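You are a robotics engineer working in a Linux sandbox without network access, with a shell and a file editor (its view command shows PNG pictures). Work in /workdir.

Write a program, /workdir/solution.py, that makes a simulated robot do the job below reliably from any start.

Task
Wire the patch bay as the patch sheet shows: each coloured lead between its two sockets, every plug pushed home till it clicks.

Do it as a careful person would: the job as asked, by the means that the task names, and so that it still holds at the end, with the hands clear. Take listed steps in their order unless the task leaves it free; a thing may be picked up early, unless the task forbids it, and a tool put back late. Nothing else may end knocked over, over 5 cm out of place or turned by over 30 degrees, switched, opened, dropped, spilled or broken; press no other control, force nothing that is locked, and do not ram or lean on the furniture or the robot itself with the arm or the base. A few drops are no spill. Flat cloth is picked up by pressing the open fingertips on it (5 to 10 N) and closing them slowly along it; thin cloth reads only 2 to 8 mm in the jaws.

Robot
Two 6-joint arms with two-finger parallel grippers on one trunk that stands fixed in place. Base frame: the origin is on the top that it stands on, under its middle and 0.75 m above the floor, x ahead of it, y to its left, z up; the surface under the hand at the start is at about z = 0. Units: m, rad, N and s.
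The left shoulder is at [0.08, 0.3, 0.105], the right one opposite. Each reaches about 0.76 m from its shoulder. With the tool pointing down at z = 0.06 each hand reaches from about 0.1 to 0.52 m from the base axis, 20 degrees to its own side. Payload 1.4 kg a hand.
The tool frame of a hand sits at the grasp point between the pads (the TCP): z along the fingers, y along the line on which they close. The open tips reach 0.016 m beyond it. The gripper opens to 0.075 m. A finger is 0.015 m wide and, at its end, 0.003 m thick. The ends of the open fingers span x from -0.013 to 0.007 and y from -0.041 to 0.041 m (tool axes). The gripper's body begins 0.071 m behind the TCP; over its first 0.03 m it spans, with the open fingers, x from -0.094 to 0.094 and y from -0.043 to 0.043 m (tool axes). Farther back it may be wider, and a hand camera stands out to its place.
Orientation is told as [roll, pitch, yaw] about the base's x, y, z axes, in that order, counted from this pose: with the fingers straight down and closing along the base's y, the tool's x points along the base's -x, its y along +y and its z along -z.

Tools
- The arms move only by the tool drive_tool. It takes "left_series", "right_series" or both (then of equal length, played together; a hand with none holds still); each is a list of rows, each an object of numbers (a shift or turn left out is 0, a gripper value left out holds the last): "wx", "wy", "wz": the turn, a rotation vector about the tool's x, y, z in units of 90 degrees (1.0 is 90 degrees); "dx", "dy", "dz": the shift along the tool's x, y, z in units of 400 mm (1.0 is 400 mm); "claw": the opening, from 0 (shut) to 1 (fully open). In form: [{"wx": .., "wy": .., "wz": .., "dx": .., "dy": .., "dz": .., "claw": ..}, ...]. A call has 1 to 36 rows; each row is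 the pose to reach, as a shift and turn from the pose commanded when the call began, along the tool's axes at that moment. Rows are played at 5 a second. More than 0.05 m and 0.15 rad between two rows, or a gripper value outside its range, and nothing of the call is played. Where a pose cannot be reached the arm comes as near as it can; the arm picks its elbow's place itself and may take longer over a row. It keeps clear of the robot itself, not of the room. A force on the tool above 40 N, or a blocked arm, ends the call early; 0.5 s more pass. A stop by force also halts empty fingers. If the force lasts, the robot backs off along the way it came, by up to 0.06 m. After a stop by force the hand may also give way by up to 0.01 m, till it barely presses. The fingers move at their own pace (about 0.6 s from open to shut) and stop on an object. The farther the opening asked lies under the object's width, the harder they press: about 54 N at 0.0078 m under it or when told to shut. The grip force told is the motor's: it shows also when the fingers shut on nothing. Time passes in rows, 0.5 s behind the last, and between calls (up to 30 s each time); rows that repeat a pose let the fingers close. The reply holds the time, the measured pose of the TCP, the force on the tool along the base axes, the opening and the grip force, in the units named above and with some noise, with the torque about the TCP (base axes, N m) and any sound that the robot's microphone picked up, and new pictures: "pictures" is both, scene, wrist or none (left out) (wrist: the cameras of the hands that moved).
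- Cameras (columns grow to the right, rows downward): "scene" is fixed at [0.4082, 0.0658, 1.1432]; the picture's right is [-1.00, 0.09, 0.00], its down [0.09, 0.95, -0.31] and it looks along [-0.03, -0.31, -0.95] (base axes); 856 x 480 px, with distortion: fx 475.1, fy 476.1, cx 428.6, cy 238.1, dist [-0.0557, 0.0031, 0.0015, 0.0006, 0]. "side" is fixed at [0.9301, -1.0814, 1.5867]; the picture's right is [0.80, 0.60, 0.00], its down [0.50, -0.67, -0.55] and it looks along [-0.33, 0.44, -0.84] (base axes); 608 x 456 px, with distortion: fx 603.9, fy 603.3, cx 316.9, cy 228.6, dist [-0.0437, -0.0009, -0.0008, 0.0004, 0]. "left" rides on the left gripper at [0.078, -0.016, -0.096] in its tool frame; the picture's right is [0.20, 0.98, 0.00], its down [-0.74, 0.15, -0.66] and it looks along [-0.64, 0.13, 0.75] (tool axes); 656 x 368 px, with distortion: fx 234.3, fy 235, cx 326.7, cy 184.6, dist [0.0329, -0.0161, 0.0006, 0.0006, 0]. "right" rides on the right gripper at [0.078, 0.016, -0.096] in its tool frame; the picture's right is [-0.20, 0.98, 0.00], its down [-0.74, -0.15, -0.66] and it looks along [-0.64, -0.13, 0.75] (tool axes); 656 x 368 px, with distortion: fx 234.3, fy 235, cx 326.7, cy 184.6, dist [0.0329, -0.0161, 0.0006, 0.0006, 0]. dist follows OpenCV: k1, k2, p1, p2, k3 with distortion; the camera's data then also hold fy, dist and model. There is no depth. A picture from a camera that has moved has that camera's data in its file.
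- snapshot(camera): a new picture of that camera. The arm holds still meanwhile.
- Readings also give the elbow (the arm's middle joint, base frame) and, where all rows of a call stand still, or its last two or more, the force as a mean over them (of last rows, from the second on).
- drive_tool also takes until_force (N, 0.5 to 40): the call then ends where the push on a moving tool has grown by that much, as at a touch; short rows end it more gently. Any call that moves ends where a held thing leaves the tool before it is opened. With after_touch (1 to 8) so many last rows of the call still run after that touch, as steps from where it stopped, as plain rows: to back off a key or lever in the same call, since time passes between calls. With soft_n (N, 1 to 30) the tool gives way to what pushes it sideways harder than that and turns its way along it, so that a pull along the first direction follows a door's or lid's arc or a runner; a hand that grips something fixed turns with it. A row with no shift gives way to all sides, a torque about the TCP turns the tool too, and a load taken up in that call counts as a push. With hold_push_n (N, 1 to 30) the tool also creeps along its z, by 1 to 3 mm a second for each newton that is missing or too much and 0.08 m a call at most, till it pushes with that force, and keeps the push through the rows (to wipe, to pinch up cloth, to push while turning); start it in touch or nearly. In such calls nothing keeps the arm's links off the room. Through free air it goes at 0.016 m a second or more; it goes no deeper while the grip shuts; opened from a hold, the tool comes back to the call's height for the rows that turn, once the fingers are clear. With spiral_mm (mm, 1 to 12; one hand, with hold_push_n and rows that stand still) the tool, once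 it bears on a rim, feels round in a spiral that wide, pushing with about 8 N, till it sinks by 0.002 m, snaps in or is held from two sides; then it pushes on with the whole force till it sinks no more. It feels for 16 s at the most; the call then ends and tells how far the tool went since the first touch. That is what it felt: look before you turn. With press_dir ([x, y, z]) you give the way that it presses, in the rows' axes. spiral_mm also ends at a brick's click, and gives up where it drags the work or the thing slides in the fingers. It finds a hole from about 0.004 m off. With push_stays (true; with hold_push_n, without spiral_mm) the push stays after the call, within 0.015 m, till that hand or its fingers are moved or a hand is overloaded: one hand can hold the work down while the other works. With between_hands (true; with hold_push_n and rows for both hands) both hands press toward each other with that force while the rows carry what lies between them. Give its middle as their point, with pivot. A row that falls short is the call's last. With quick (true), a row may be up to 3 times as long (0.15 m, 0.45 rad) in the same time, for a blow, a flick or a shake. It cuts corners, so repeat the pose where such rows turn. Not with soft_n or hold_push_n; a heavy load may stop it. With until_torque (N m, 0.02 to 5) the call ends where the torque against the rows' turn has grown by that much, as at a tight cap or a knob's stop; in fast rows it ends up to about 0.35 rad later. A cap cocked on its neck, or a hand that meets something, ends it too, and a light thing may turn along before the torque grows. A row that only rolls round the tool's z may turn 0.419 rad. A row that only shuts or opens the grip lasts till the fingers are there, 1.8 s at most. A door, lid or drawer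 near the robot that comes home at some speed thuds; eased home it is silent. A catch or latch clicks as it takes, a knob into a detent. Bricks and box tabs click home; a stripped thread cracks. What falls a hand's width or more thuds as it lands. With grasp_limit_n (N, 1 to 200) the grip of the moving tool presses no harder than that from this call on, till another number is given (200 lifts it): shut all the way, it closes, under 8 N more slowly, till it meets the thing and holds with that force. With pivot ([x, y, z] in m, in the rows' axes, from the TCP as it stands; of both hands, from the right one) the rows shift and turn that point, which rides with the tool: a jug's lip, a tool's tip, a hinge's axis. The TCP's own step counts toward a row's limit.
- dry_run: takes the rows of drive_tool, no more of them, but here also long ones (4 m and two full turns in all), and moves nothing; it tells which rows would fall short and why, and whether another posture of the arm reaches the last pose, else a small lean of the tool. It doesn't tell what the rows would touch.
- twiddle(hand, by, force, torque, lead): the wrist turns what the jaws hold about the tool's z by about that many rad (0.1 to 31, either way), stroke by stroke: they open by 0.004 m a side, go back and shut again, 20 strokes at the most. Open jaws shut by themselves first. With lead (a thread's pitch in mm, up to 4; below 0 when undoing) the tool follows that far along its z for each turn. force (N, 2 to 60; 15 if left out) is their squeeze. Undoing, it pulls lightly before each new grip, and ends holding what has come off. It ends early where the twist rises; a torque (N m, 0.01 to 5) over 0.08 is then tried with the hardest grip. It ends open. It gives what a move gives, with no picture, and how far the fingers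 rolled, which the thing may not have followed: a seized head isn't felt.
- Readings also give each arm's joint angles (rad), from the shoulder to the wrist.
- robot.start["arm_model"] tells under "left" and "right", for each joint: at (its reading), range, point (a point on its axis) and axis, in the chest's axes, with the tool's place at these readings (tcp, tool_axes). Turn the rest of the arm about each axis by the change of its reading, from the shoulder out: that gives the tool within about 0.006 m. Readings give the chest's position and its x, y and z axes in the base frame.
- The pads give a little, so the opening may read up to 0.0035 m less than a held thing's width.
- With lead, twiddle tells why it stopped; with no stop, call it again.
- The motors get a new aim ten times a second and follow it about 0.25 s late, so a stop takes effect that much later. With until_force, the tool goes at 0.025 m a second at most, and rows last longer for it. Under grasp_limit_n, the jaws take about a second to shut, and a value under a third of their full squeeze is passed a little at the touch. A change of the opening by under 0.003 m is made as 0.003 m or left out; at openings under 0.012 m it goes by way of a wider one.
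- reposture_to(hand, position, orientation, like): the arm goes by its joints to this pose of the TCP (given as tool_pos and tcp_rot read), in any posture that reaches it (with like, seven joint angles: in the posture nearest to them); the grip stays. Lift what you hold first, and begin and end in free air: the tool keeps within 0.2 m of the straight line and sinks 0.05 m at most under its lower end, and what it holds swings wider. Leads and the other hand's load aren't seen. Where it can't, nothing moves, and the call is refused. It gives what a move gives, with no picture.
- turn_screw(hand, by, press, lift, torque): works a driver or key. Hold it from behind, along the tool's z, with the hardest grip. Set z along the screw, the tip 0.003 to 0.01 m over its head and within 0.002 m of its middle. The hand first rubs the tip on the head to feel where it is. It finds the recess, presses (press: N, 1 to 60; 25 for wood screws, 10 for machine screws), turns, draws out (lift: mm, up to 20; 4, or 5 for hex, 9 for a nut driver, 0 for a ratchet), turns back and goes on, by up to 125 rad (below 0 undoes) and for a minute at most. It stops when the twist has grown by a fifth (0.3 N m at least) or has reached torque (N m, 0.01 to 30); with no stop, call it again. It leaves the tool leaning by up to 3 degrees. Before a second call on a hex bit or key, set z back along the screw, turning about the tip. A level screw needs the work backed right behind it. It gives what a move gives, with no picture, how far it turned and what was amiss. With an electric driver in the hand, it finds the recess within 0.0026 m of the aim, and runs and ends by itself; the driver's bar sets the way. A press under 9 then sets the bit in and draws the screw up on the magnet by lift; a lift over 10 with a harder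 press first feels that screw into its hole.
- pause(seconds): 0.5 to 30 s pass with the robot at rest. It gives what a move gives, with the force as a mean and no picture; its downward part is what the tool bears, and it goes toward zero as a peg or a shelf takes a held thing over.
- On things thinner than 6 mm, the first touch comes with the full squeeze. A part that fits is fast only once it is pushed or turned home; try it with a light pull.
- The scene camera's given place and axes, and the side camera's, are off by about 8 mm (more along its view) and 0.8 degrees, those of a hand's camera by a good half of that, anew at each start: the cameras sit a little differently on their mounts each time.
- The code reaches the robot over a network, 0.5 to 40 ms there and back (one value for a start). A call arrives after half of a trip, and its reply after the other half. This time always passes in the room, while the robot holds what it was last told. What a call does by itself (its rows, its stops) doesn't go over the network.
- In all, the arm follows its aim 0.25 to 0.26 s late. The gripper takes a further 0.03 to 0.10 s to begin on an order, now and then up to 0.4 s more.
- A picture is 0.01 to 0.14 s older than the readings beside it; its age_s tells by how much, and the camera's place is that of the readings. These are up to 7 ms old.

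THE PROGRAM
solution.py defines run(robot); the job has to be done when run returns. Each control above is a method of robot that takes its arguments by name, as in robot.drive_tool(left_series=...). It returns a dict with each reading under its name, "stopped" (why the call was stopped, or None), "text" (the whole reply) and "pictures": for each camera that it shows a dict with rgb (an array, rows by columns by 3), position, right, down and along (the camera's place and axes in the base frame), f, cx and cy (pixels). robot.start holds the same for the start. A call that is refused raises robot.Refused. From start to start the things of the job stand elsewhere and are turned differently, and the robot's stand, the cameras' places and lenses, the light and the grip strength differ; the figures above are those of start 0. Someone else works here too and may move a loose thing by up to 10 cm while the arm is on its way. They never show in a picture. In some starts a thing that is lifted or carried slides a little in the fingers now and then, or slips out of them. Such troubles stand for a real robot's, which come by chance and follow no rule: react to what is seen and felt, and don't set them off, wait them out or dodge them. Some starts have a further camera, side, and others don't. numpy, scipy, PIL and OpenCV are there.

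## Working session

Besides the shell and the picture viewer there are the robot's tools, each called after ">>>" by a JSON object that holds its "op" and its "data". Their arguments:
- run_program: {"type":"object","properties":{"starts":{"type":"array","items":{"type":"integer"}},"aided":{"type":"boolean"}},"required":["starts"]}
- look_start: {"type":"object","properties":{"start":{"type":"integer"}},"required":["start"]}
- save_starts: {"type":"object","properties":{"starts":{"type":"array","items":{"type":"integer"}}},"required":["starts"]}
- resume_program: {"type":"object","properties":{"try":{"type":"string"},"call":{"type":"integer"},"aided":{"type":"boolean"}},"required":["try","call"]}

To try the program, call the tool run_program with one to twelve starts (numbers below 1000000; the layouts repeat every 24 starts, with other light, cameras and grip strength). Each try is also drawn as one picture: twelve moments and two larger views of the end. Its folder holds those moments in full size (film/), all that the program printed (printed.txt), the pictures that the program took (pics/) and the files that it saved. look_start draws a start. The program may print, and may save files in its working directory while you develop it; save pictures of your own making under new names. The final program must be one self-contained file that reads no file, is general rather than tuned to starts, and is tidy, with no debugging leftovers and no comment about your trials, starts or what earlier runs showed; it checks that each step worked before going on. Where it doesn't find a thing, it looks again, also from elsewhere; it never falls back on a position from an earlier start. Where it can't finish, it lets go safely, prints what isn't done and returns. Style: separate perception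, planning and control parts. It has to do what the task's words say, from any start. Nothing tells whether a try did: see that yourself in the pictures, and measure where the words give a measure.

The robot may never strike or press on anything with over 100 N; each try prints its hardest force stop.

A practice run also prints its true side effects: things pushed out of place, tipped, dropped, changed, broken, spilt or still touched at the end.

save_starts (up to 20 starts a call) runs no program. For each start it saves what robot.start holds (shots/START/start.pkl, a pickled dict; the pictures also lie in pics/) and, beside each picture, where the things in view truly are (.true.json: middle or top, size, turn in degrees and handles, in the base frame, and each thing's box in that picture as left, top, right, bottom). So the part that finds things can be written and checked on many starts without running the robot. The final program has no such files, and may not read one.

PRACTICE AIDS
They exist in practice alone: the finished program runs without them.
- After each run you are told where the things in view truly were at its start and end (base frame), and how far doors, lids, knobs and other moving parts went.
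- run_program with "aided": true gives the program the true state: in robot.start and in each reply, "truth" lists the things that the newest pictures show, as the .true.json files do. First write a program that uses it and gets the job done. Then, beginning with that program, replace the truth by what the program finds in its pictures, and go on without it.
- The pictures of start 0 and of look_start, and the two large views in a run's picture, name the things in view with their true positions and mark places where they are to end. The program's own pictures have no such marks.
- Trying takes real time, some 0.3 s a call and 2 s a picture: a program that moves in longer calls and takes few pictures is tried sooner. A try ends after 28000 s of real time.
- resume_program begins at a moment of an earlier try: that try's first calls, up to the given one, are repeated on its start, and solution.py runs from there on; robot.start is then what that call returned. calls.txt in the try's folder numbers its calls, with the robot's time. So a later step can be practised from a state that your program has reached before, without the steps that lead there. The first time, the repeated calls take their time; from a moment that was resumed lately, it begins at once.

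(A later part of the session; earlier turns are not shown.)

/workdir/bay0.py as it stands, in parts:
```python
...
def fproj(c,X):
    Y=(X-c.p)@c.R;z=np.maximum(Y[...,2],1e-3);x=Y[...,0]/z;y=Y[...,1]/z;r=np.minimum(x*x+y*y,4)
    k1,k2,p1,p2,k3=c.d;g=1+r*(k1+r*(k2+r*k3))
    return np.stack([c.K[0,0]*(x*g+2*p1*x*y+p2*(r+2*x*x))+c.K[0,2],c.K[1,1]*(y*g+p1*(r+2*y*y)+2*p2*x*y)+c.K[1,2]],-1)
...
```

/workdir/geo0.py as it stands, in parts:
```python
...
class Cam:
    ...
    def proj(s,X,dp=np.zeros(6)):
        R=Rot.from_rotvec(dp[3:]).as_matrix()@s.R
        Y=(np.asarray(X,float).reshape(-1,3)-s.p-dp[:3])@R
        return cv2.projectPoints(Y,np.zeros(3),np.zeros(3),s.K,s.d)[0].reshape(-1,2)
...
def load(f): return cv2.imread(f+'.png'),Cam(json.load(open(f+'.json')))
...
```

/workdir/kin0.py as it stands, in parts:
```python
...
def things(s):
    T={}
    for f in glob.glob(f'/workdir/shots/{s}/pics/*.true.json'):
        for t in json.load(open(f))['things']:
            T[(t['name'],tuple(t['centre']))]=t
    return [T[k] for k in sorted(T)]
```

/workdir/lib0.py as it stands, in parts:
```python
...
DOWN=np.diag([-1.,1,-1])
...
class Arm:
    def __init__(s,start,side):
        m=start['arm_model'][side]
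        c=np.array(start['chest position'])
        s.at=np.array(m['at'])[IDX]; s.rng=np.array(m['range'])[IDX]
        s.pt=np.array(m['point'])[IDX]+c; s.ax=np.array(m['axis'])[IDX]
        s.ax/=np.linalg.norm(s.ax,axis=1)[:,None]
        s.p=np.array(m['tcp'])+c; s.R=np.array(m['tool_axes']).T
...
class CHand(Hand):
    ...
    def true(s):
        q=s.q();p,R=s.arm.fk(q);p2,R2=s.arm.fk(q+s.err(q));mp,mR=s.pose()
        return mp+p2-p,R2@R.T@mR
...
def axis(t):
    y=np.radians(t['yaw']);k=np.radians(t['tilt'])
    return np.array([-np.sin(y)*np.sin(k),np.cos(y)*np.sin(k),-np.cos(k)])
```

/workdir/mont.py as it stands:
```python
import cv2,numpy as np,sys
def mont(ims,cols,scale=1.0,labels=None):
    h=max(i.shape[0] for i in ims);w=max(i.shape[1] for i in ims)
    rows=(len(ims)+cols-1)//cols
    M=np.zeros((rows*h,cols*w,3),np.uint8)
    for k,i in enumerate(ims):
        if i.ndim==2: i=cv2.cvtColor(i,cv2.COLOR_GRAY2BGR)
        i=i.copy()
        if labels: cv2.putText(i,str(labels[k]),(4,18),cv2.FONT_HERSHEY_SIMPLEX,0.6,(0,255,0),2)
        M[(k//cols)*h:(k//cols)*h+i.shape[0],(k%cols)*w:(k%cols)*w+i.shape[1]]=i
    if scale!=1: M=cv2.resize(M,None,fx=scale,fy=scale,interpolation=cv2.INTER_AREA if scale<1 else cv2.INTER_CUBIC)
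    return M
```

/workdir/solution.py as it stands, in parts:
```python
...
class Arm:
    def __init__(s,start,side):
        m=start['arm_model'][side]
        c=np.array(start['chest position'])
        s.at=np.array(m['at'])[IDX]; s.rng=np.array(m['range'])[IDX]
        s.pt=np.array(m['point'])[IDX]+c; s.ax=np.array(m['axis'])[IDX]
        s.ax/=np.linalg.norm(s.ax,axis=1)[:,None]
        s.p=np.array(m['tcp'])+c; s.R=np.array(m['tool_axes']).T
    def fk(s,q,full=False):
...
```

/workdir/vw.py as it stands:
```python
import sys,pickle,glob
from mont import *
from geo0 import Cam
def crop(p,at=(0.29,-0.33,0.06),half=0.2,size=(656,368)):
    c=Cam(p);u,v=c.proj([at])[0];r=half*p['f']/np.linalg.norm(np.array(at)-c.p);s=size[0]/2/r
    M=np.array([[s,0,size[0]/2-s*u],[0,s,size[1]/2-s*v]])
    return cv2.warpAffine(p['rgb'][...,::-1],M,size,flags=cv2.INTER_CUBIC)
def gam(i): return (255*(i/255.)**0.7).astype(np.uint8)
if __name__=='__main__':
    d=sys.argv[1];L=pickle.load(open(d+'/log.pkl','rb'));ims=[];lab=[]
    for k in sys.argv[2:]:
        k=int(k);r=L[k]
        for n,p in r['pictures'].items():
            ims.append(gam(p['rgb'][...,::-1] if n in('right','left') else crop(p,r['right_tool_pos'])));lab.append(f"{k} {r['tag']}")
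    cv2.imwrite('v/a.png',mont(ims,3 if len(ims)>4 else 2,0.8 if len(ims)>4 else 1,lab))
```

```bash
cd /workdir; d=$(ls -d runs/* | tail -1); echo $d; cut -c1-250 $d/trace.txt; python3 - <<E
from bay0 import *
from mont import *
from vw import gam
L=pickle.load(open('$d/log.pkl','rb'));ims=[]
for r in L:
    if r['tag']!='look': continue
    p=r['pictures']['left'];c=Cam(p)
    P=np.array(r['right_tool_pos']);R=Rot.from_euler('xyz',r['right_tcp_rot']).as_matrix()@DOWN
    v=R.T@(c.p-P);u=np.array([1,0,0]) if abs(v[1])>abs(v[0]) else np.array([0,1,0])
    a,b=np.meshgrid(np.arange(-0.14,0.14,0.0004),np.arange(-0.24,0.04,0.0004))
    X=P+(a[...,None]*u+b[...,None]*np.array([0,0,1]))@R.T
    uv=fproj(c,X).astype(np.float32);im=gam(gam(cv2.remap(p['rgb'][...,::-1],uv[...,0],uv[...,1],cv2.INTER_CUBIC)))
    for g in range(0,700,50):
        for h in range(0,700,50): cv2.circle(im,(g,h),1,(0,255,0),-1)
    cv2.circle(im,(350,600),4,(0,0,255),1);ims.append(im);print(v,u)
cv2.imwrite('v/a.png',mont(ims,2))
E
```

```text
runs/006_start15
[up] t=2.2 p=[ 0.3396 -0.4996  0.1396] err=[-0.4  0.4 -0.4] rerr=[-0.1  0.1 -0.1] F=[1.6, 0.2, 0.8] w=0.0751 g=0.0 real=2.2 
[up] t=5.4 p=[ 0.3804 -0.1203  0.1203] err=[ 0.4 -0.3  0.3] rerr=[ 0.4 -0.2  0.1] F=[1.3, 0.5, 0.0] w=0.0751 g=0.1 real=3.1 
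[pose] t=6.8 p=[ 0.38   -0.1193  0.1003] err=[0.  0.7 0.3] rerr=[-0.  -0.3  0. ] F=[-1.2, 0.5, -0.5] w=0.0133 g=0.0 real=1.9 
[look] t=10.2 p=[0.4071 0.0263 0.1695] err=[-0.4  1.6  1.5] rerr=[ 0.  -0.3  0.3] F=[-0.1, 0.1, 0.0] w=0.0751 g=0.1 real=5.9 
[pose] t=13.5 p=[ 0.3803 -0.1208  0.0984] err=[ 0.3 -0.8 -1.6] rerr=[-0.1  0.2 -0.5] F=[4.9, 2.8, 1.5] w=0.0133 g=0.1 real=3.3 
[look] t=14.4 p=[0.4071 0.0262 0.1694] err=[-0.4  1.5  1.4] rerr=[ 0.1 -0.2  0.2] F=[-0.2, -0.4, 0.5] w=0.0751 g=0.1 real=2.4 
[pose] t=15.6 p=[ 0.38   -0.1204  0.0995] err=[ 0.  -0.4 -0.5] rerr=[-0.1  0.2  0.1] F=[0.5, 0.3, 0.8] w=0.0747 g=0.1 real=1.1 
[look] t=16.5 p=[0.4071 0.0262 0.1693] err=[-0.4  1.5  1.3] rerr=[ 0.1 -0.2  0.2] F=[-0.3, -0.2, 0.8] w=0.0751 g=0.0 real=2.2 
[pose] t=21.5 p=[ 0.3794 -0.1195  0.099 ] err=[-0.6  0.5 -1. ] rerr=[-0.2  0.6  0.4] F=[1.6, 1.0, 0.0] w=0.0377 g=0.2 real=3.9 
[look] t=22.4 p=[0.407  0.0261 0.1692] err=[-0.5  1.4  1.2] rerr=[ 0.1 -0.2  0.2] F=[0.6, -0.5, 0.1] w=0.0751 g=0.0 real=2.2 
[ 0.021   0.2628 -0.0713] [1 0 0]
[-0.263   0.0223 -0.0745] [0 1 0]
[-0.2637  0.0209 -0.0725] [0 1 0]
[ 0.2376  0.1136 -0.0734] [0 1 0]
```

View /workdir/v/a.png

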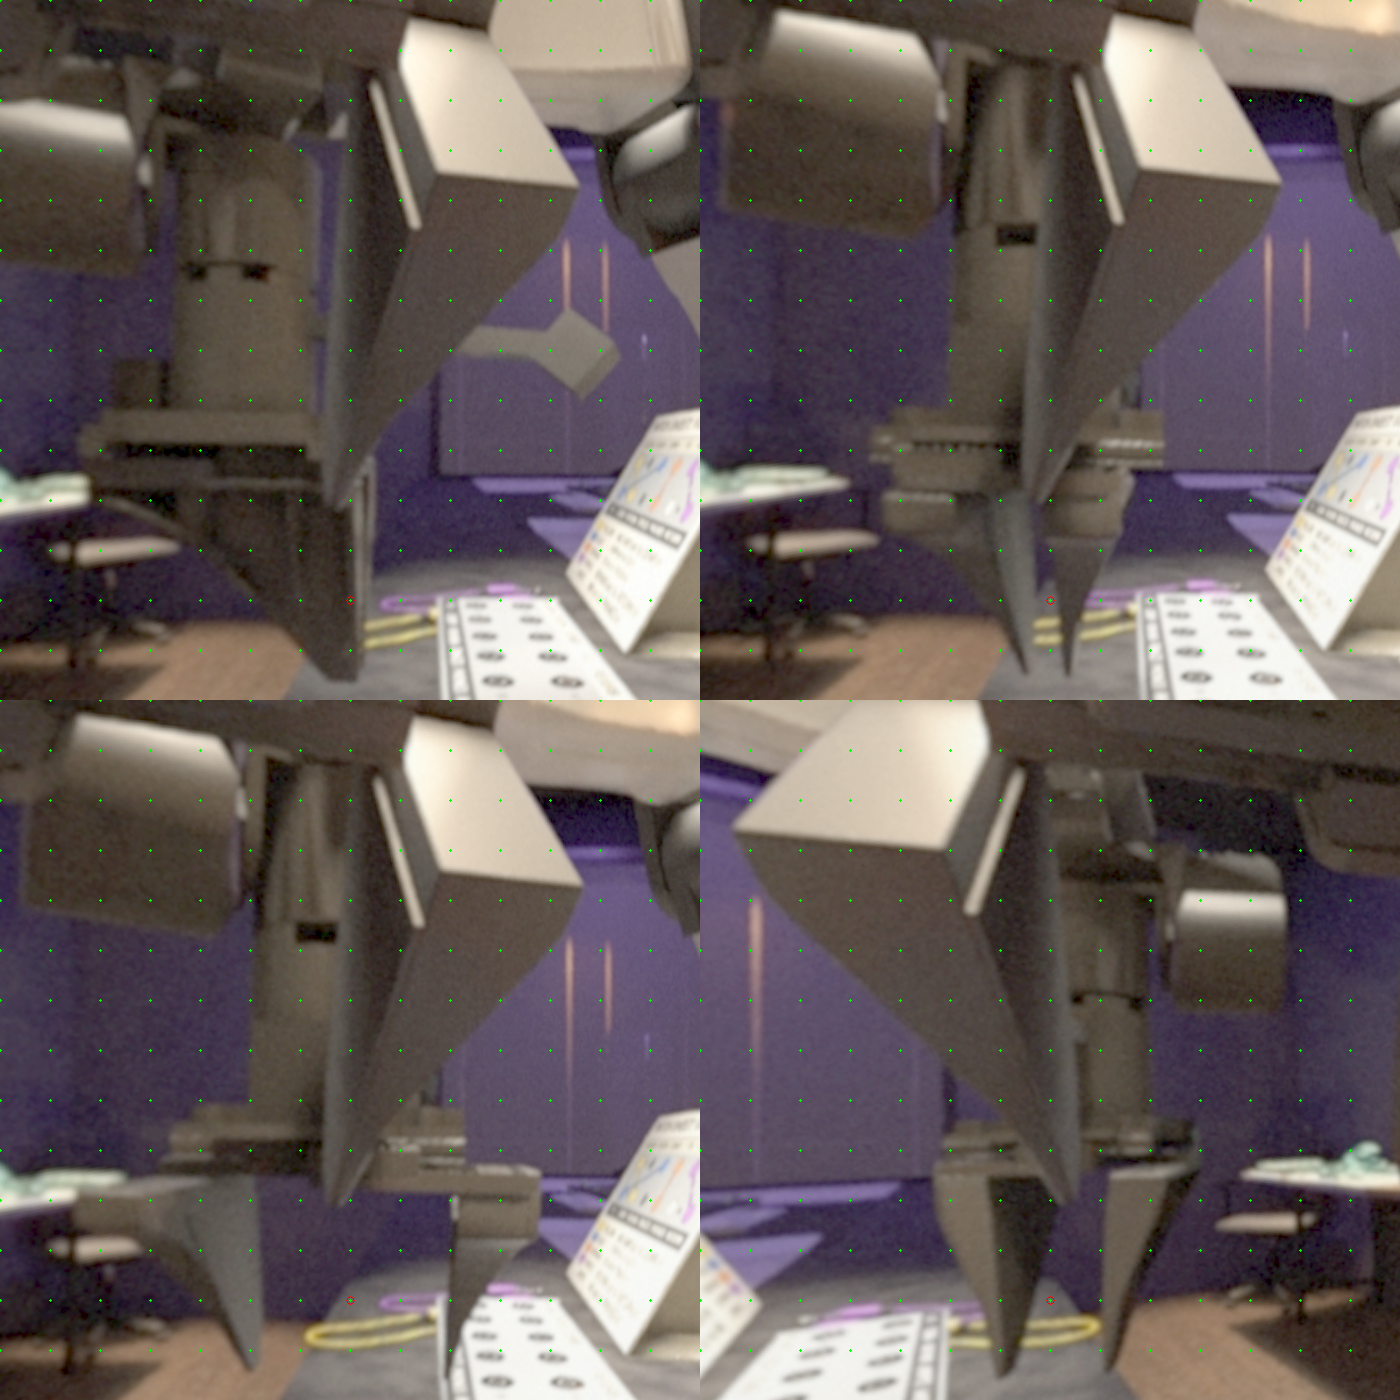

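```bash
cd /workdir; cat > m1.py <<'E'
from bay0 import *
from mont import *
from lib0 import axis
from kin0 import things
from vw import gam
D=pickle.load(open('cal.pkl','rb'))
ims=[]
for s,(st,B0,o) in D.items():
    B={0:[0.2906,-0.2927,0.045],13:[0.2837,-0.2923,0.045],6:[0.2887,-0.2888,0.045]}[s]
    C=[]
    for r,c,k,idx,U,e in o:
        if len(idx)<9 or e.mean()>0.15 or np.linalg.norm(k.p+B0-B-c.p-0)>0.03: continue
        for t in things(s):
            if 'plug' not in t['name']: continue
            x=np.array(t['centre'])-B;d=axis(t);v=x-k.p;n=np.linalg.norm(v)
            uv=fproj(k,np.array([x+0.045*d,x-0.045*d]))
            if (uv<0).any() or (uv>[656,368]).any() or v@k.R[:,2]<0.05: continue
            C.append((np.linalg.norm(uv[0]-uv[1])/n,r,k,x,d,v))
    C.sort(key=lambda a:-a[0])
    for _,r,k,x,d,v in C[:6]:
        u=np.cross(d,v);u/=np.linalg.norm(u)
        a,b=np.meshgrid(np.arange(-0.016,0.016,0.0002),np.arange(-0.05,0.05,0.0002))
        uv=fproj(k,x+a[...,None]*u+b[...,None]*d).astype(np.float32)
        im=gam(cv2.remap(r['pictures']['right']['rgb'][...,::-1],uv[...,0],uv[...,1],cv2.INTER_CUBIC))
        for h in range(0,500,50): im[h,:12]=(0,255,0)
        im[::10,80]=(0,0,255)
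        ims.append(im)
cv2.imwrite('v/a.png',mont(ims,9))
E
python3 m1.py
```

```text
(no output)
```

View /workdir/v/a.png

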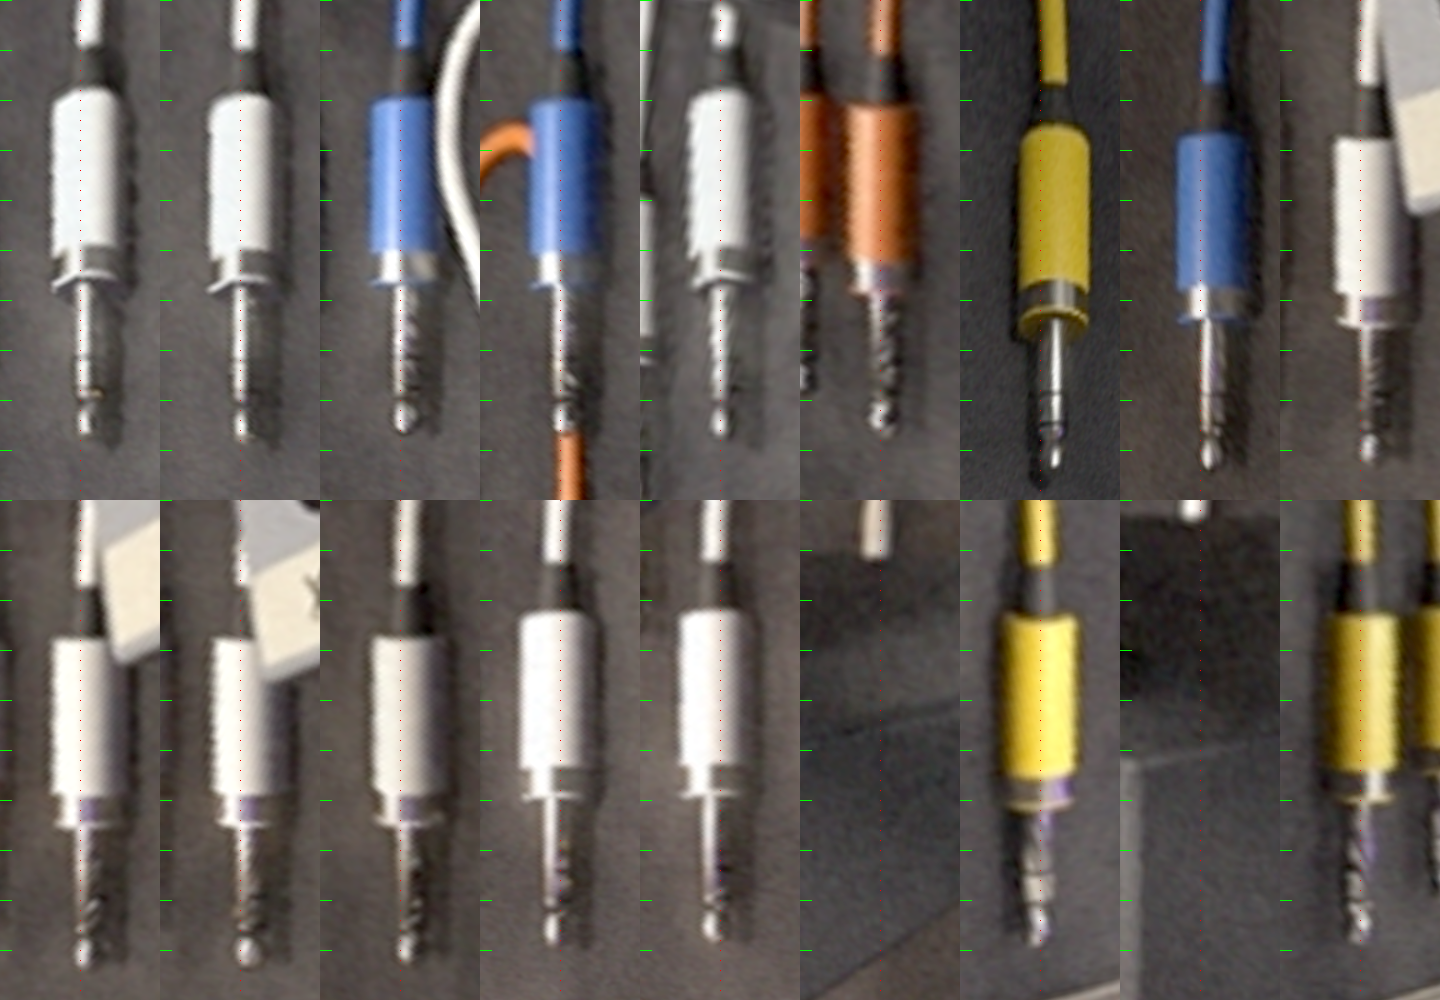

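```bash
cd /workdir; cat > m2.py <<'E'
from bay0 import *
from mont import *
from lib0 import axis
from kin0 import things
canvas=np.full((900,900,3),255,np.uint8)
def feat(rgb):
    l=np.log(rgb.astype(float)+6);return np.stack([l[...,0]-l[...,2],l[...,1]-(l[...,0]+l[...,2])/2,l.max(-1)],-1)
def xy(f): return (int(350+f[0]*170),int(450-f[1]*350))
F={};bg=[]
for s in range(24):
    st=pickle.load(open(f'shots/{s}/start.pkl','rb'))
    c=st['pictures']['scene'];print(s,c['position'],round(c['f']),st['right_tool_pos'][:2],st['left_tool_pos'][:2],round(st['pictures']['right']['f']),st['pictures']['right']['rgb'].shape[:2]) if s%2==0 or s==11 else 0
    for n in('scene','side'):
        if n not in st['pictures']: continue
        p=st['pictures'][n];c=Cam(p)
        T=[t for t in json.load(open(f'shots/{s}/pics/000_{n}.true.json'))['things'] if 'plug' in t['name']]
        if len(T)<5: continue
        X=np.array([t['centre'] for t in T]);U=np.array([[(t['box'][0]+t['box'][2])/2,(t['box'][1]+t['box'][3])/2] for t in T])
        d=least_squares(lambda d:np.r_[(c.proj(X,d)-U).ravel(),d[:3]/0.008*.5,d[3:]/0.014*.5],np.zeros(6),loss='soft_l1').x
        im=cv2.blur(p['rgb'],(2,2))
        for t in T:
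            u=c.proj(np.array(t['centre'])-0.013*axis(t),d)[0].round().astype(int)
            if 0<=u[0]<im.shape[1] and 0<=u[1]<im.shape[0]: F.setdefault(t['name'].split()[0],[]).append(feat(im[u[1],u[0]]))
        G=np.random.rand(300,3)*[0.45,1.05,0]+[0.08,-0.75,0];u=c.proj(G,d).round().astype(int);m=(u>=0).all(1)&(u<im.shape[1::-1]).all(1)
        bg+=list(feat(im[u[m,1],u[m,0]]))
for f in bg: cv2.circle(canvas,xy(f),1,(0,0,0) if f[2]>4.2 else (190,190,190),-1)
col=dict(yellow=(0,200,220),blue=(255,80,0),orange=(0,100,255),purple=(200,0,160),white=(0,190,0))
for k,v in F.items():
    for f in v: cv2.circle(canvas,xy(f),3,col[k],1)
    print(k,np.percentile(v,[3,50,97],axis=0).T.round(2).tolist())
for a in np.arange(-2,3.1,.5): cv2.putText(canvas,str(a),xy((a,-1.2)),0,.4,(0,0,0))
for a in np.arange(-1,1.1,.25): cv2.putText(canvas,str(a),xy((-2,a)),0,.4,(0,0,0))
cv2.imwrite('v/a.png',canvas[180:])
E
python3 m2.py
```

```text
0 [0.4082 0.0658 1.1432] 475 [0.1873, -0.6292] [0.3973, 0.2969] 234 (368, 656)Traceback (most recent call last):
  File "/workdir/m2.py", line 18, in <module>
    X=np.array([t['centre'] for t in T]);U=np.array([[(t['box'][0]+t['box'][2])/2,(t['box'][1]+t['box'][3])/2] for t in T])
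                                                       ~^^^^^^^
KeyError: 'box'
```

View /workdir/v/a.png

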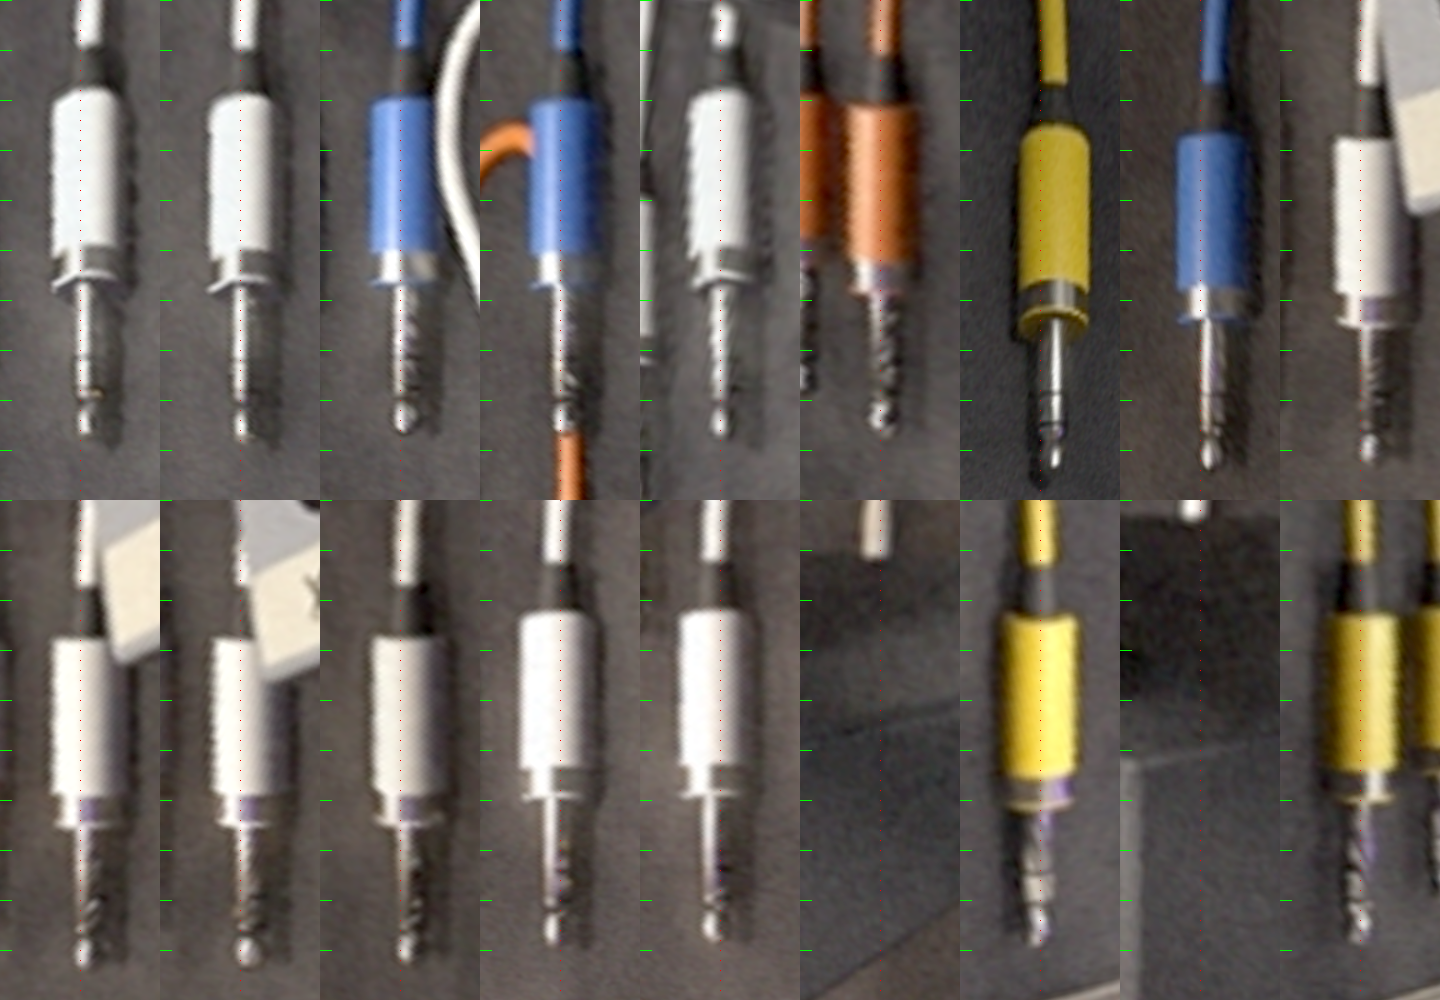

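```bash
cd /workdir; sed -i "s/if 'plug' in t\['name'\]\]/if 'plug' in t['name'] and 'box' in t]/" m2.py; python3 m2.py
```

```text
0 [0.4082 0.0658 1.1432] 475 [0.1873, -0.6292] [0.3973, 0.2969] 234 (368, 656)
2 [ 0.4875 -0.4895  1.4997] 574 [0.3975, -0.2965] [0.3964, 0.2972] 234 (368, 656)
4 [0.6148 0.0676 1.1058] 500 [0.1878, -0.6291] [0.396, 0.297] 234 (368, 656)
6 [ 0.7187 -0.024   1.1142] 562 [0.187, -0.6287] [0.395, 0.2971] 234 (368, 656)
8 [ 0.8117 -0.3778  1.4283] 613 [0.1682, -0.538] [0.3973, 0.2971] 234 (368, 656)
10 [ 0.289  -0.2966  1.1918] 388 [0.3976, -0.2968] [0.3968, 0.2963] 234 (368, 656)
11 [ 0.6129 -0.9738  0.7348] 549 [0.3966, -0.297] [0.3985, 0.2963] 234 (368, 656)
12 [ 0.9062 -0.188   1.4309] 613 [0.3981, -0.2969] [0.3978, 0.2965] 234 (368, 656)
14 [ 0.6065 -0.1656  1.0838] 514 [0.1604, -0.542] [0.3961, 0.2969] 234 (368, 656)
16 [0.4625 0.1694 1.4659] 605 [0.3969, -0.2965] [0.3976, 0.2963] 234 (368, 656)
18 [0.354  0.0769 1.147 ] 434 [0.3976, -0.2963] [0.3968, 0.2966] 234 (368, 656)
20 [0.5968 0.1718 1.4679] 613 [0.3975, -0.2966] [0.3974, 0.2966] 234 (368, 656)
22 [0.3471 0.0939 1.1298] 459 [0.3987, -0.2963] [0.3967, 0.2964] 234 (368, 656)
purple [[-0.29, -0.15, -0.0], [-0.69, -0.55, -0.2], [4.7, 5.11, 5.49]]
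yellow [[0.49, 1.04, 1.44], [0.21, 0.37, 0.52], [5.09, 5.51, 5.56]]
white [[-0.04, 0.02, 0.15], [-0.01, 0.0, 0.03], [4.95, 5.55, 5.56]]
blue [[-0.9, -0.59, -0.0], [-0.11, -0.07, -0.0], [3.78, 5.38, 5.54]]
orange [[0.47, 1.14, 1.56], [-0.07, -0.01, 0.06], [4.88, 5.49, 5.56]]
```

View /workdir/v/a.png

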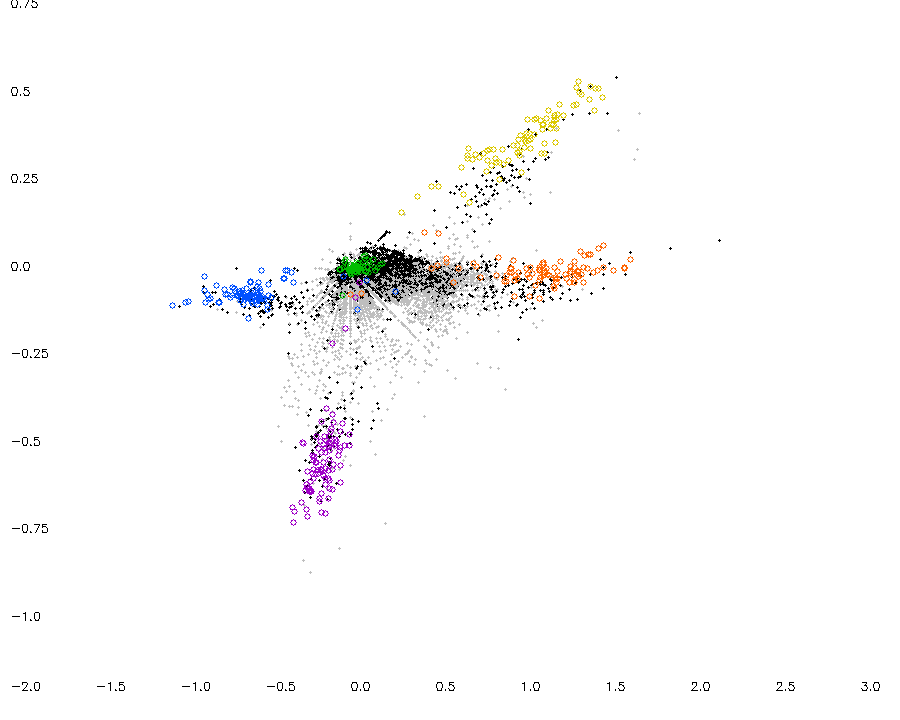

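```bash
mkdir -p /workdir/src; cd /workdir/src; cat > 10_geometry.py <<'E'
"""Wire the patch bay as the patch sheet shows.

Parts: geometry, perception (bay, sheet, plugs), arm model, planning, control, the job.
Units are metres and radians unless a name says otherwise.
"""
import cv2
import numpy as np
from scipy.optimize import least_squares
from scipy.spatial.transform import Rotation

# =============================================================================
# Geometry
# =============================================================================

UP = np.array([0.0, 0.0, 1.0])
FINGERS_DOWN = np.diag([-1.0, 1.0, -1.0])


def norm(v):
    return np.linalg.norm(v, axis=-1)


def unit(v):
    v = np.asarray(v, float)
    return v / np.maximum(norm(v), 1e-9)[..., None]


def ramp(x, low, high):
    """0 at low, 1 at high, linear in between."""
    return np.clip((x - low) / (high - low), 0.0, 1.0)


def turn(rotvec):
    rotvec = np.asarray(rotvec, float)
    return Rotation.from_rotvec(rotvec.reshape(-1, 3)).as_matrix().reshape(rotvec.shape + (3,))


def rotvec_of(R):
    return Rotation.from_matrix(R.reshape(-1, 3, 3)).as_rotvec().reshape(R.shape[:-1])


def attitude(yaw_deg, tilt_deg=0.0, roll_deg=0.0):
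    """Tool axes; a positive tilt lowers the camera and swings the fingers away from it."""
    yaw, tilt, roll = np.radians([yaw_deg, tilt_deg, roll_deg])
    return turn([0, 0, yaw]) @ turn([0, -tilt, 0]) @ turn([roll, 0, 0]) @ FINGERS_DOWN


class Pose:
    """A place and three axes (the columns of R), or a stack of them."""

    def __init__(self, p, R=None):
        self.p = np.asarray(p, float)
        self.R = np.eye(3) if R is None else np.asarray(R, float)

    @staticmethod
    def stack(poses):
        return Pose([pose.p for pose in poses], [pose.R for pose in poses])

    @staticmethod
    def placing(own_point, at, R):
        """The pose with axes R that brings its own point to the place at."""
        return Pose(at - R @ own_point, R)

    def __getitem__(self, index):
        return Pose(self.p[index], self.R[index])

    def __matmul__(self, other):
        return Pose(self.p + (self.R @ other.p[..., None])[..., 0], self.R @ other.R)

    def inverse(self):
        back = np.swapaxes(self.R, -1, -2)
        return Pose(-(back @ self.p[..., None])[..., 0], back)

    def to_world(self, points):
        origin = self.p[..., None, :] if self.p.ndim > 1 else self.p
        return np.asarray(points, float) @ np.swapaxes(self.R, -1, -2) + origin

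    def to_own(self, points):
        return (np.asarray(points, float) - self.p) @ self.R

    def shifted(self, step):
        return Pose(self.p + step, self.R)

    def nudged(self, step):
        """Shifted by step[:3] and turned by step[3:], both along the outer axes."""
        return Pose(self.p + step[:3], turn(step[3:]) @ self.R)

    def gap_to(self, other):
        """Distance and angle to another pose."""
        return norm(other.p - self.p), norm(rotvec_of(np.swapaxes(self.R, -1, -2) @ other.R))


class View:
    """A picture with its lens and the pose of its camera."""

    def __init__(self, picture):
        self.rgb = np.asarray(picture["rgb"])
        u, _, vt = np.linalg.svd(np.column_stack([picture[k] for k in ("right", "down", "along")]))
        self.pose = Pose(picture["position"], u @ vt)
        self.focal = np.array([picture["f"], picture.get("fy", picture["f"])], float)
        self.middle = np.array([picture["cx"], picture["cy"]], float)
        self.dist = np.asarray(picture.get("dist", np.zeros(5)), float)
        self.open = np.ones(self.rgb.shape[:2], np.float32)
        self.logs = np.log(self.rgb.astype(np.float32) + 6)
        self.grey = np.log(self.rgb.mean(axis=2, dtype=np.float32) + 12)

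    def project(self, points, pose=None):
        """Pixels of the points; far outside the picture for points that the lens can't see."""
        own = (pose or self.pose).to_own(points)
        depth = np.maximum(own[..., 2], 1e-4)
        x, y = own[..., 0] / depth, own[..., 1] / depth
        r2 = np.minimum(x * x + y * y, 3.5)
        k1, k2, p1, p2, k3 = self.dist
        gain = 1 + r2 * (k1 + r2 * (k2 + r2 * k3))
        bent = np.stack([x * gain + 2 * p1 * np.clip(x * y, -2, 2) + p2 * (r2 + 2 * np.minimum(x * x, r2)),
                         y * gain + 2 * p2 * np.clip(x * y, -2, 2) + p1 * (r2 + 2 * np.minimum(y * y, r2))], -1)
        return np.clip(bent * self.focal + self.middle, -2e4, 2e4)

    def rays(self, pixels):
        lens = np.array([[self.focal[0], 0, self.middle[0]], [0, self.focal[1], self.middle[1]], [0, 0, 1]])
        flat = cv2.undistortPoints(np.asarray(pixels, float).reshape(-1, 1, 2), lens, self.dist).reshape(-1, 2)
        return unit(np.column_stack([flat, np.ones(len(flat))]) @ self.pose.R.T)

    def sample(self, image, points):
        """Values of an image of this view where the points are seen."""
        return sample_image(image, self.project(points))


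def sample_image(image, pixels):
    """Interpolated values at the pixels; 0 outside the image."""
    flat = pixels.reshape(-1, 2).astype(np.float32)
    padded = np.vstack([flat, np.zeros((-len(flat) % 512, 2), np.float32)]).reshape(-1, 512, 2)
    values = cv2.remap(image, padded, None, cv2.INTER_LINEAR, borderMode=cv2.BORDER_CONSTANT)
    return values.reshape((-1,) + image.shape[2:])[:len(flat)].reshape(pixels.shape[:-1] + image.shape[2:])


def plane_grid(half_x, half_y, cell):
    """Points of a grid in the plane z = 0: rows along x, columns along y."""
    nx, ny = round(half_x / cell), round(half_y / cell)
    x, y = np.meshgrid(np.arange(-nx, nx + 1) * cell, np.arange(-ny, ny + 1) * cell, indexing="ij")
    return np.stack([x, y, np.zeros_like(x)], -1)


def peak_of(scores):
    """Height of the highest peak, and its offset in cells from the middle of the scores."""
    i, j = np.unravel_index(np.argmax(scores), scores.shape)
    place = np.array([i, j], float)
    if 0 < i < scores.shape[0] - 1 and 0 < j < scores.shape[1] - 1:
        for axis, (before, at, after) in enumerate((scores[i - 1:i + 2, j], scores[i, j - 1:j + 2])):
            place[axis] += 0.5 * (before - after) / min(before + after - 2 * at, -1e-9)
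    return float(scores[i, j]), place - (np.array(scores.shape) - 1) / 2


E
cat > 20_bay.py <<'E'
# =============================================================================
# Perception: the bay
# =============================================================================

BAY_HEIGHT = 0.045
BAY_HALF = np.array([0.050, 0.1335])
SOCKETS = np.array([[(row - 0.5) * 0.038, (column - 2.5) * 0.043, 0.0]
                    for row in range(2) for column in range(6)])


def plate_look(points):
    """Rough brightness of the bay's top at points in its own frame, without the lettering."""
    x, y = points[..., 0], points[..., 1]
    look = np.where(x < -0.0325, 1.25, np.where((x > 0.033) & (x < 0.048), 0.3, 1.0))
    radius = norm(points[..., None, :] - SOCKETS).min(axis=-1)
    look = look * np.interp(radius * 1000, [3.2, 3.6, 4.4, 4.8, 8.7, 9.3], [0, 0.9, 0.9, 0, 0, 1])
    return np.where((abs(x) < BAY_HALF[0]) & (abs(y) < BAY_HALF[1]), look, 0.0).astype(np.float32)


def local_contrast(image, valid, fine, coarse):
    """Band-pass with its amplitude evened out, so that shade and glare count little."""
    def blur(values, sigma):
        return cv2.GaussianBlur(values * valid, (0, 0), sigma) / (cv2.GaussianBlur(valid, (0, 0), sigma) + 1e-3)
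    band = blur(image, fine) - blur(image, coarse)
    return band / np.sqrt(blur(band * band, coarse) + 0.005) * valid


def find_plate(view, guess, reach, turns_deg):
    """The bay's pose as this view has it, searched for round a guess, and how well it matches."""
    cell = 0.0015
    half = BAY_HALF + 0.012
    look = plate_look(plane_grid(*half, cell))
    look = local_contrast(look, np.ones_like(look), 1.0, 5.0)
    grid = plane_grid(*(half + reach), cell)
    best = (-1.0, guess)
    for angle in np.radians(turns_deg):
        pose = Pose(guess.p, turn([0, 0, angle]) @ guess.R)
        pixels = view.project(pose.to_world(grid))
        seen = local_contrast(sample_image(view.grey, pixels), np.floor(sample_image(view.open, pixels) + 1e-3), 1.0, 5.0)
        score, cells = peak_of(cv2.matchTemplate(seen, look, cv2.TM_CCORR) / np.sum(look * look))
        if score > best[0]:
            best = (score, Pose(pose.to_world(np.append(cells * cell, 0)), pose.R))
    return best[1], best[0]


def spot_sockets(view, bay, reach, which=range(len(SOCKETS))):
    """Numbers and pixels of the empty sockets that show within reach of where they are expected."""
    cell, half = 0.0004, 0.0116
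    look = cv2.GaussianBlur(plate_look(plane_grid(half, half, cell) + SOCKETS[2]), (0, 0), 1.3)
    grid = plane_grid(half + reach, half + reach, cell)
    numbers, pixels = [], []
    for number in which:
        patch = view.sample(view.grey, bay.to_world(grid + SOCKETS[number]))
        score, cells = peak_of(cv2.matchTemplate(patch, look, cv2.TM_CCOEFF_NORMED))
        place = SOCKETS[number] + np.append(cells * cell, 0)
        disc = bay.to_world(plane_grid(0.009, 0.009, 0.003) + place)
        if score > 0.6 and np.abs(cells).max() * cell < reach - cell and view.sample(view.open, disc).min() > 0.9:
            numbers.append(number)
            pixels.append(view.project(bay.to_world(place)))
    return np.array(numbers, int), np.array(pixels).reshape(-1, 2)


def fit_camera(view, points, pixels, slack, turn_slack):
    """The camera pose near the view's own that brings the points to the pixels, and their errors."""
    scale = np.repeat([slack, turn_slack], 3)

    def errors(step):
        return view.project(points, view.pose.nudged(step * scale)) - pixels
    step = least_squares(lambda s: np.append(errors(s) / 0.3, s), np.zeros(6), loss="soft_l1").x
    return view.pose.nudged(step * scale), norm(errors(step))


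def survey_sockets(view, bay):
    """Numbers and pixels of the sockets in a view whose pose may be off by centimetres."""
    seen, score = find_plate(view, bay, 0.04, [-3, 0, 3])
    told = view.pose
    view.pose = bay @ seen.inverse() @ told
    for reach in (0.008, 0.004, 0.002):
        numbers, pixels = spot_sockets(view, bay, reach)
        if len(numbers) < 4:
            break
        view.pose, errors = fit_camera(view, bay.to_world(SOCKETS[numbers]), pixels, 0.01, 0.05)
        numbers, pixels = numbers[errors < 0.6], pixels[errors < 0.6]
    view.pose = told
    return (numbers, pixels) if score > 0.2 and len(numbers) >= 5 else None


E
cat > 50_arm.py <<'E'
# =============================================================================
# Arm model: kinematics, and what the joint readings are off by
# =============================================================================

JOINTS = [0, 1, 3, 4, 5, 6]
PAD = np.array([-0.002, 0.0, 0.010])
CAMERA = np.array([0.078, 0.016, -0.096])


class Arm:
    """Kinematics of one arm, with joint offsets, sag and the hand camera's mounting error."""

    LINK_MASSES = (1.0, 1.0, 0.5, 0.9)
    SAG_PER_NM = np.radians([0.0, 0.05, 0.05, 0.9, 0.9, 0.0])

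    def __init__(self, start, side):
        model = start["arm_model"][side]
        chest = Pose(start["chest position"], np.transpose(start["chest axes"]))
        self.rest = np.array(model["at"])[JOINTS]
        self.low, self.high = np.array(model["range"])[JOINTS].T
        self.points = chest.to_world(np.array(model["point"])[JOINTS])
        self.axes = unit(np.array(model["axis"])[JOINTS]) @ chest.R.T
        u, _, vt = np.linalg.svd(np.transpose(model["tool_axes"]))
        self.tool = chest @ Pose(model["tcp"], u @ vt)
        self.offsets = np.zeros(6)
        self.mount = np.zeros(6)

    def chain(self, q):
        """Tool pose, joint points and joint axes at the angles q (which may be stacked)."""
        link = Pose(np.zeros(q.shape[:-1] + (3,)), np.broadcast_to(np.eye(3), q.shape[:-1] + (3, 3)))
        turns = turn(self.axes * (q - self.rest)[..., None])
        points, axes = [], []
        for i, point in enumerate(self.points):
            points.append(link.p + link.R @ point)
            axes.append(link.R @ self.axes[i])
            link = link @ Pose(point - turns[..., i, :, :] @ point, turns[..., i, :, :])
        return link @ self.tool, np.stack(points, -2), np.stack(axes, -2)

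    def forward(self, q):
        return self.chain(q)[0]

    def inverse(self, goal, margin=0.0):
        """Joint angles nearest to the goal pose(s) within the joints' ranges, and by how much they miss."""
        away = goal.p - self.points[0]
        q = np.zeros(goal.p.shape[:-1] + (6,)) + [0.0, 0.5, 1.3, 1.1, np.pi / 2, 0.0]
        q[..., 0] = np.arctan2(away[..., 1], away[..., 0]) * self.axes[0, 2]
        low, high = self.low + margin, self.high - margin
        for _ in range(25):
            tool, points, axes = self.chain(q)
            miss = np.concatenate([goal.p - tool.p, 0.1 * rotvec_of(goal.R @ np.swapaxes(tool.R, -1, -2))], -1)
            effect = np.concatenate([np.cross(axes, tool.p[..., None, :] - points), 0.1 * axes], -1)
            pull = (effect @ miss[..., None])[..., 0]
            effect = effect * ~(((q <= low) & (pull < 0)) | ((q >= high) & (pull > 0)))[..., None]
            step = np.linalg.solve(effect @ np.swapaxes(effect, -1, -2) + 1e-4 * np.eye(6), effect @ miss[..., None])[..., 0]
            q = np.clip(q + step / np.maximum(1, 2.5 * np.abs(step).max(axis=-1, keepdims=True)), low, high)
            if np.abs(step).max() < 1e-4:
                break
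        return q, norm(miss)

    def sag(self, q):
        """How far the weight of the links bends each joint."""
        tool, points, axes = self.chain(q)
        joint = np.moveaxis(points, -2, 0)
        centres = ((joint[1] + joint[2]) / 2, (joint[2] + joint[3]) / 2, joint[4], joint[5] + 0.03 * tool.R[..., 2])
        torque = 0.0
        for centre, mass, carriers in zip(centres, self.LINK_MASSES, (2, 3, 4, 6)):
            moment = np.cross(centre[..., None, :] - points, -9.8 * mass * UP)
            torque = torque + np.sum(axes * moment, axis=-1) * (np.arange(6) < carriers)
        return torque * self.SAG_PER_NM

    def correction(self, q):
        """The motion that takes the hand from where it is read to where it truly is."""
        return self.forward(q + self.offsets + self.sag(q)) @ self.forward(q).inverse()

    def true_camera(self, q, told):
        return self.correction(q) @ told @ Pose(self.mount[:3], turn(self.mount[3:]))

    def reading_for(self, goal):
        """The pose(s) to command for the true goal, or for the nearest that the joints allow."""
        q, _ = self.inverse(goal)
        q = q - self.offsets - self.sag(q)
        cramped = ((q < self.low + 0.02) | (q > self.high - 0.02)).any(axis=-1)
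        if cramped.any():
            q = np.where(cramped[..., None], self.inverse(self.forward(q), 0.02)[0], q)
        return self.forward(q)

    def reaches(self, goal, margin=0.06):
        return self.inverse(goal, margin)[1] < 5e-4


def calibrate(arm, bay, sightings):
    """Fit the arm's offsets, the camera's mount and the bay's pose to sightings of the sockets.

    A sighting is (joint angles, camera pose as told, view, socket numbers, pixels).
    Gives the bay's pose and the typical error in pixels.
    """
    spread = np.array([0.008, 0.012, 0.015, 0.025, 0.02, 0.03] + [0.004] * 3 + [0.008] * 3 + [0.02, 0.02, 0.05])
    angles = np.array([sighting[0] for sighting in sightings])
    told = Pose.stack([sighting[1] for sighting in sightings])

    def errors(x):
        x = x * spread
        arm.offsets, arm.mount = x[:6], x[6:12]
        pose = bay.nudged(np.array([x[12], x[13], 0, 0, 0, x[14]]))
        cameras = arm.true_camera(angles, told)
        return pose, np.concatenate([view.project(pose.to_world(SOCKETS[numbers]), cameras[i]) - pixels
                                     for i, (_, _, view, numbers, pixels) in enumerate(sightings)])
    fit = least_squares(lambda x: np.append(errors(x)[1] / 1.0, x), np.zeros(len(spread)), loss="soft_l1", f_scale=2.0)
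    pose, left = errors(fit.x)
    return pose, float(np.median(norm(left)))


E
cd ..; cat > build.py <<'E'
import glob,sys
src=''.join(open(f).read() for f in sorted(glob.glob('/workdir/src/[0-9]*.py')))
open('/workdir/core.py','w').write(src.rstrip()+'\n')
if len(sys.argv)>1:
    open('/workdir/solution.py','w').write((src+''.join(open('/workdir/'+f).read()+'\n' for f in sys.argv[1:] if f!='final')).rstrip()+'\n')
E
python3 build.py; cat > t1.py <<'E'
from core import *
import pickle,time
np.set_printoptions(precision=4,suppress=True,linewidth=160)
for s in range(24):
    st=pickle.load(open(f'shots/{s}/start.pkl','rb'));t=time.time()
    v=View(st['pictures']['scene']);b,sc=find_plate(v,Pose([0.3,-0.25,BAY_HEIGHT]),0.2,range(-30,31,3))
    print(s,b.p[:2],np.degrees(rotvec_of(b.R)[2]).round(),round(sc,2),round(time.time()-t,1),end=' | ' if s%3<2 else '\n')
for s in (0,13,6):
    L=pickle.load(open(f'runs/004_start{s}/log.pkl','rb'));arm=Arm(L[0],'right');S=[]
    bay,_=find_plate(View(L[0]['pictures']['scene']),Pose([0.3,-0.25,BAY_HEIGHT]),0.2,range(-30,31,3))
    t=time.time()
    for r in L:
        if r['tag']!='cal': continue
        v=View(r['pictures']['right']);f=survey_sockets(v,bay)
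        if f: S.append((np.array(r['right_joint angles'])[JOINTS],v.pose,v,*f))
    print(len(S),time.time()-t)
    for sub in (S,S[:6],S[6:12],S[12:18]):
        b,e=calibrate(arm,bay,sub);print(b.p,np.degrees(rotvec_of(b.R)[2]).round(2),round(e,2),np.degrees(arm.offsets).round(1),(arm.mount[:3]*1e3).round(1),np.degrees(arm.mount[3:]).round(1))
E
python3 t1.py
```

```text
0 [ 0.292 -0.306] 0.0 0.83 0.4 | 1 [ 0.2932 -0.2894] 0.0 0.79 0.4 | 2 [ 0.2871 -0.2956] 0.0 0.56 0.4
3 [ 0.285  -0.2887] 0.0 0.57 0.4 | 4 [ 0.2953 -0.2989] 0.0 0.8 0.4 | 5 [ 0.2969 -0.275 ] 0.0 0.47 0.4
6 [ 0.2837 -0.3025] 0.0 0.77 0.4 | 7 [ 0.2848 -0.277 ] 0.0 0.58 0.4 | 8 [ 0.2918 -0.2298] 0.0 0.73 0.4
9 [ 0.2809 -0.2953] 0.0 0.69 0.4 | 10 [ 0.3037 -0.2893] 0.0 0.31 0.5 | 11 [ 0.2911 -0.291 ] 0.0 0.79 0.5
12 [ 0.2913 -0.3023] 0.0 0.45 0.4 | 13 [ 0.2922 -0.2906] 0.0 0.74 0.4 | 14 [ 0.2939 -0.2901] 0.0 0.75 0.4
15 [ 0.2855 -0.2759] 0.0 0.54 0.4 | 16 [ 0.2913 -0.3081] 0.0 0.64 0.4 | 17 [ 0.2671 -0.2956] 0.0 0.53 0.4
18 [ 0.2988 -0.2997] 0.0 0.75 0.4 | 19 [ 0.3085 -0.3041] 0.0 0.76 0.4 | 20 [ 0.2841 -0.2789] 0.0 0.64 0.5
21 [ 0.3022 -0.2897] 0.0 0.57 0.4 | 22 [ 0.2806 -0.2888] 0.0 0.79 0.4 | 23 [ 0.304  -0.2836] 0.0 0.51 0.4
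35 3.4267971515655518
[ 0.2913 -0.2923  0.045 ] 0.11 0.87 [-0.  -0.5 -0.4 -0.5  0.  -1.6] [-0.2 -0.7  6.3] [-0.2  0.2 -0. ]
[ 0.2935 -0.2903  0.045 ] -0.23 0.39 [-0.  -0.3 -0.7 -0.4 -0.1 -1.1] [0.7 1.2 8.2] [0.2 0.2 0. ]
[ 0.2921 -0.2914  0.045 ] 0.43 0.44 [-0.  -0.8  0.  -0.9 -0.1 -1.9] [-0.4  0.2  6.3] [-0.2  0.3  0.1]
[ 0.2913 -0.2976  0.045 ] 1.53 0.95 [-0.1 -0.8  1.  -1.7  1.  -3.1] [-2.   2.8  3.2] [-0.2  0.9  0.5]
35 3.2517223358154297
[ 0.2848 -0.2937  0.045 ] -0.28 0.92 [ 0.  -0.1 -0.4  1.   1.1 -1.4] [-0.4  4.7  1.1] [-0.1  0.1 -0.2]
[ 0.2821 -0.2999  0.045 ] -1.73 2.09 [ 0.1 -0.  -2.7  2.6  0.8  0.6] [ 4.4 -5.9 -2.8] [ 0.4 -1.  -1.3]
[ 0.2838 -0.2933  0.045 ] 0.01 0.41 [ 0.  -0.8  0.3  0.6  1.1 -1.9] [-1.   3.9  1.4] [-0.4  0.2  0. ]
[ 0.2867 -0.293   0.045 ] 0.34 0.33 [-0.  -0.2 -0.5  0.8  1.  -2.4] [0.9 3.8 2.8] [-0.1  0.  -0.2]
35 3.1991634368896484
[ 0.2891 -0.2889  0.045 ] 0.57 1.13 [-0.  -1.1  0.4 -0.6 -0.3  2. ] [-1.9 -2.5 -5.5] [ 0.2 -0.4 -0.2]
[ 0.2906 -0.2877  0.045 ] 0.12 0.45 [-0.  -0.6 -0.5  0.1 -0.3  2.4] [-2.1 -3.6 -2.5] [ 0.2 -0.3  0. ]
[ 0.3205 -0.3038  0.045 ] 6.42 2.38 [-0.1  4.4 -3.9 -3.8 -0.4 -3.8] [ -3.2   1.9 -16.5] [-0.2  0.4  0.1]
[ 0.2915 -0.2884  0.045 ] 1.13 0.5 [-0.1 -0.2 -0.5 -0.1 -0.3  1.2] [-1.4 -3.  -4. ] [ 0.3 -0.3 -0.1]
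```

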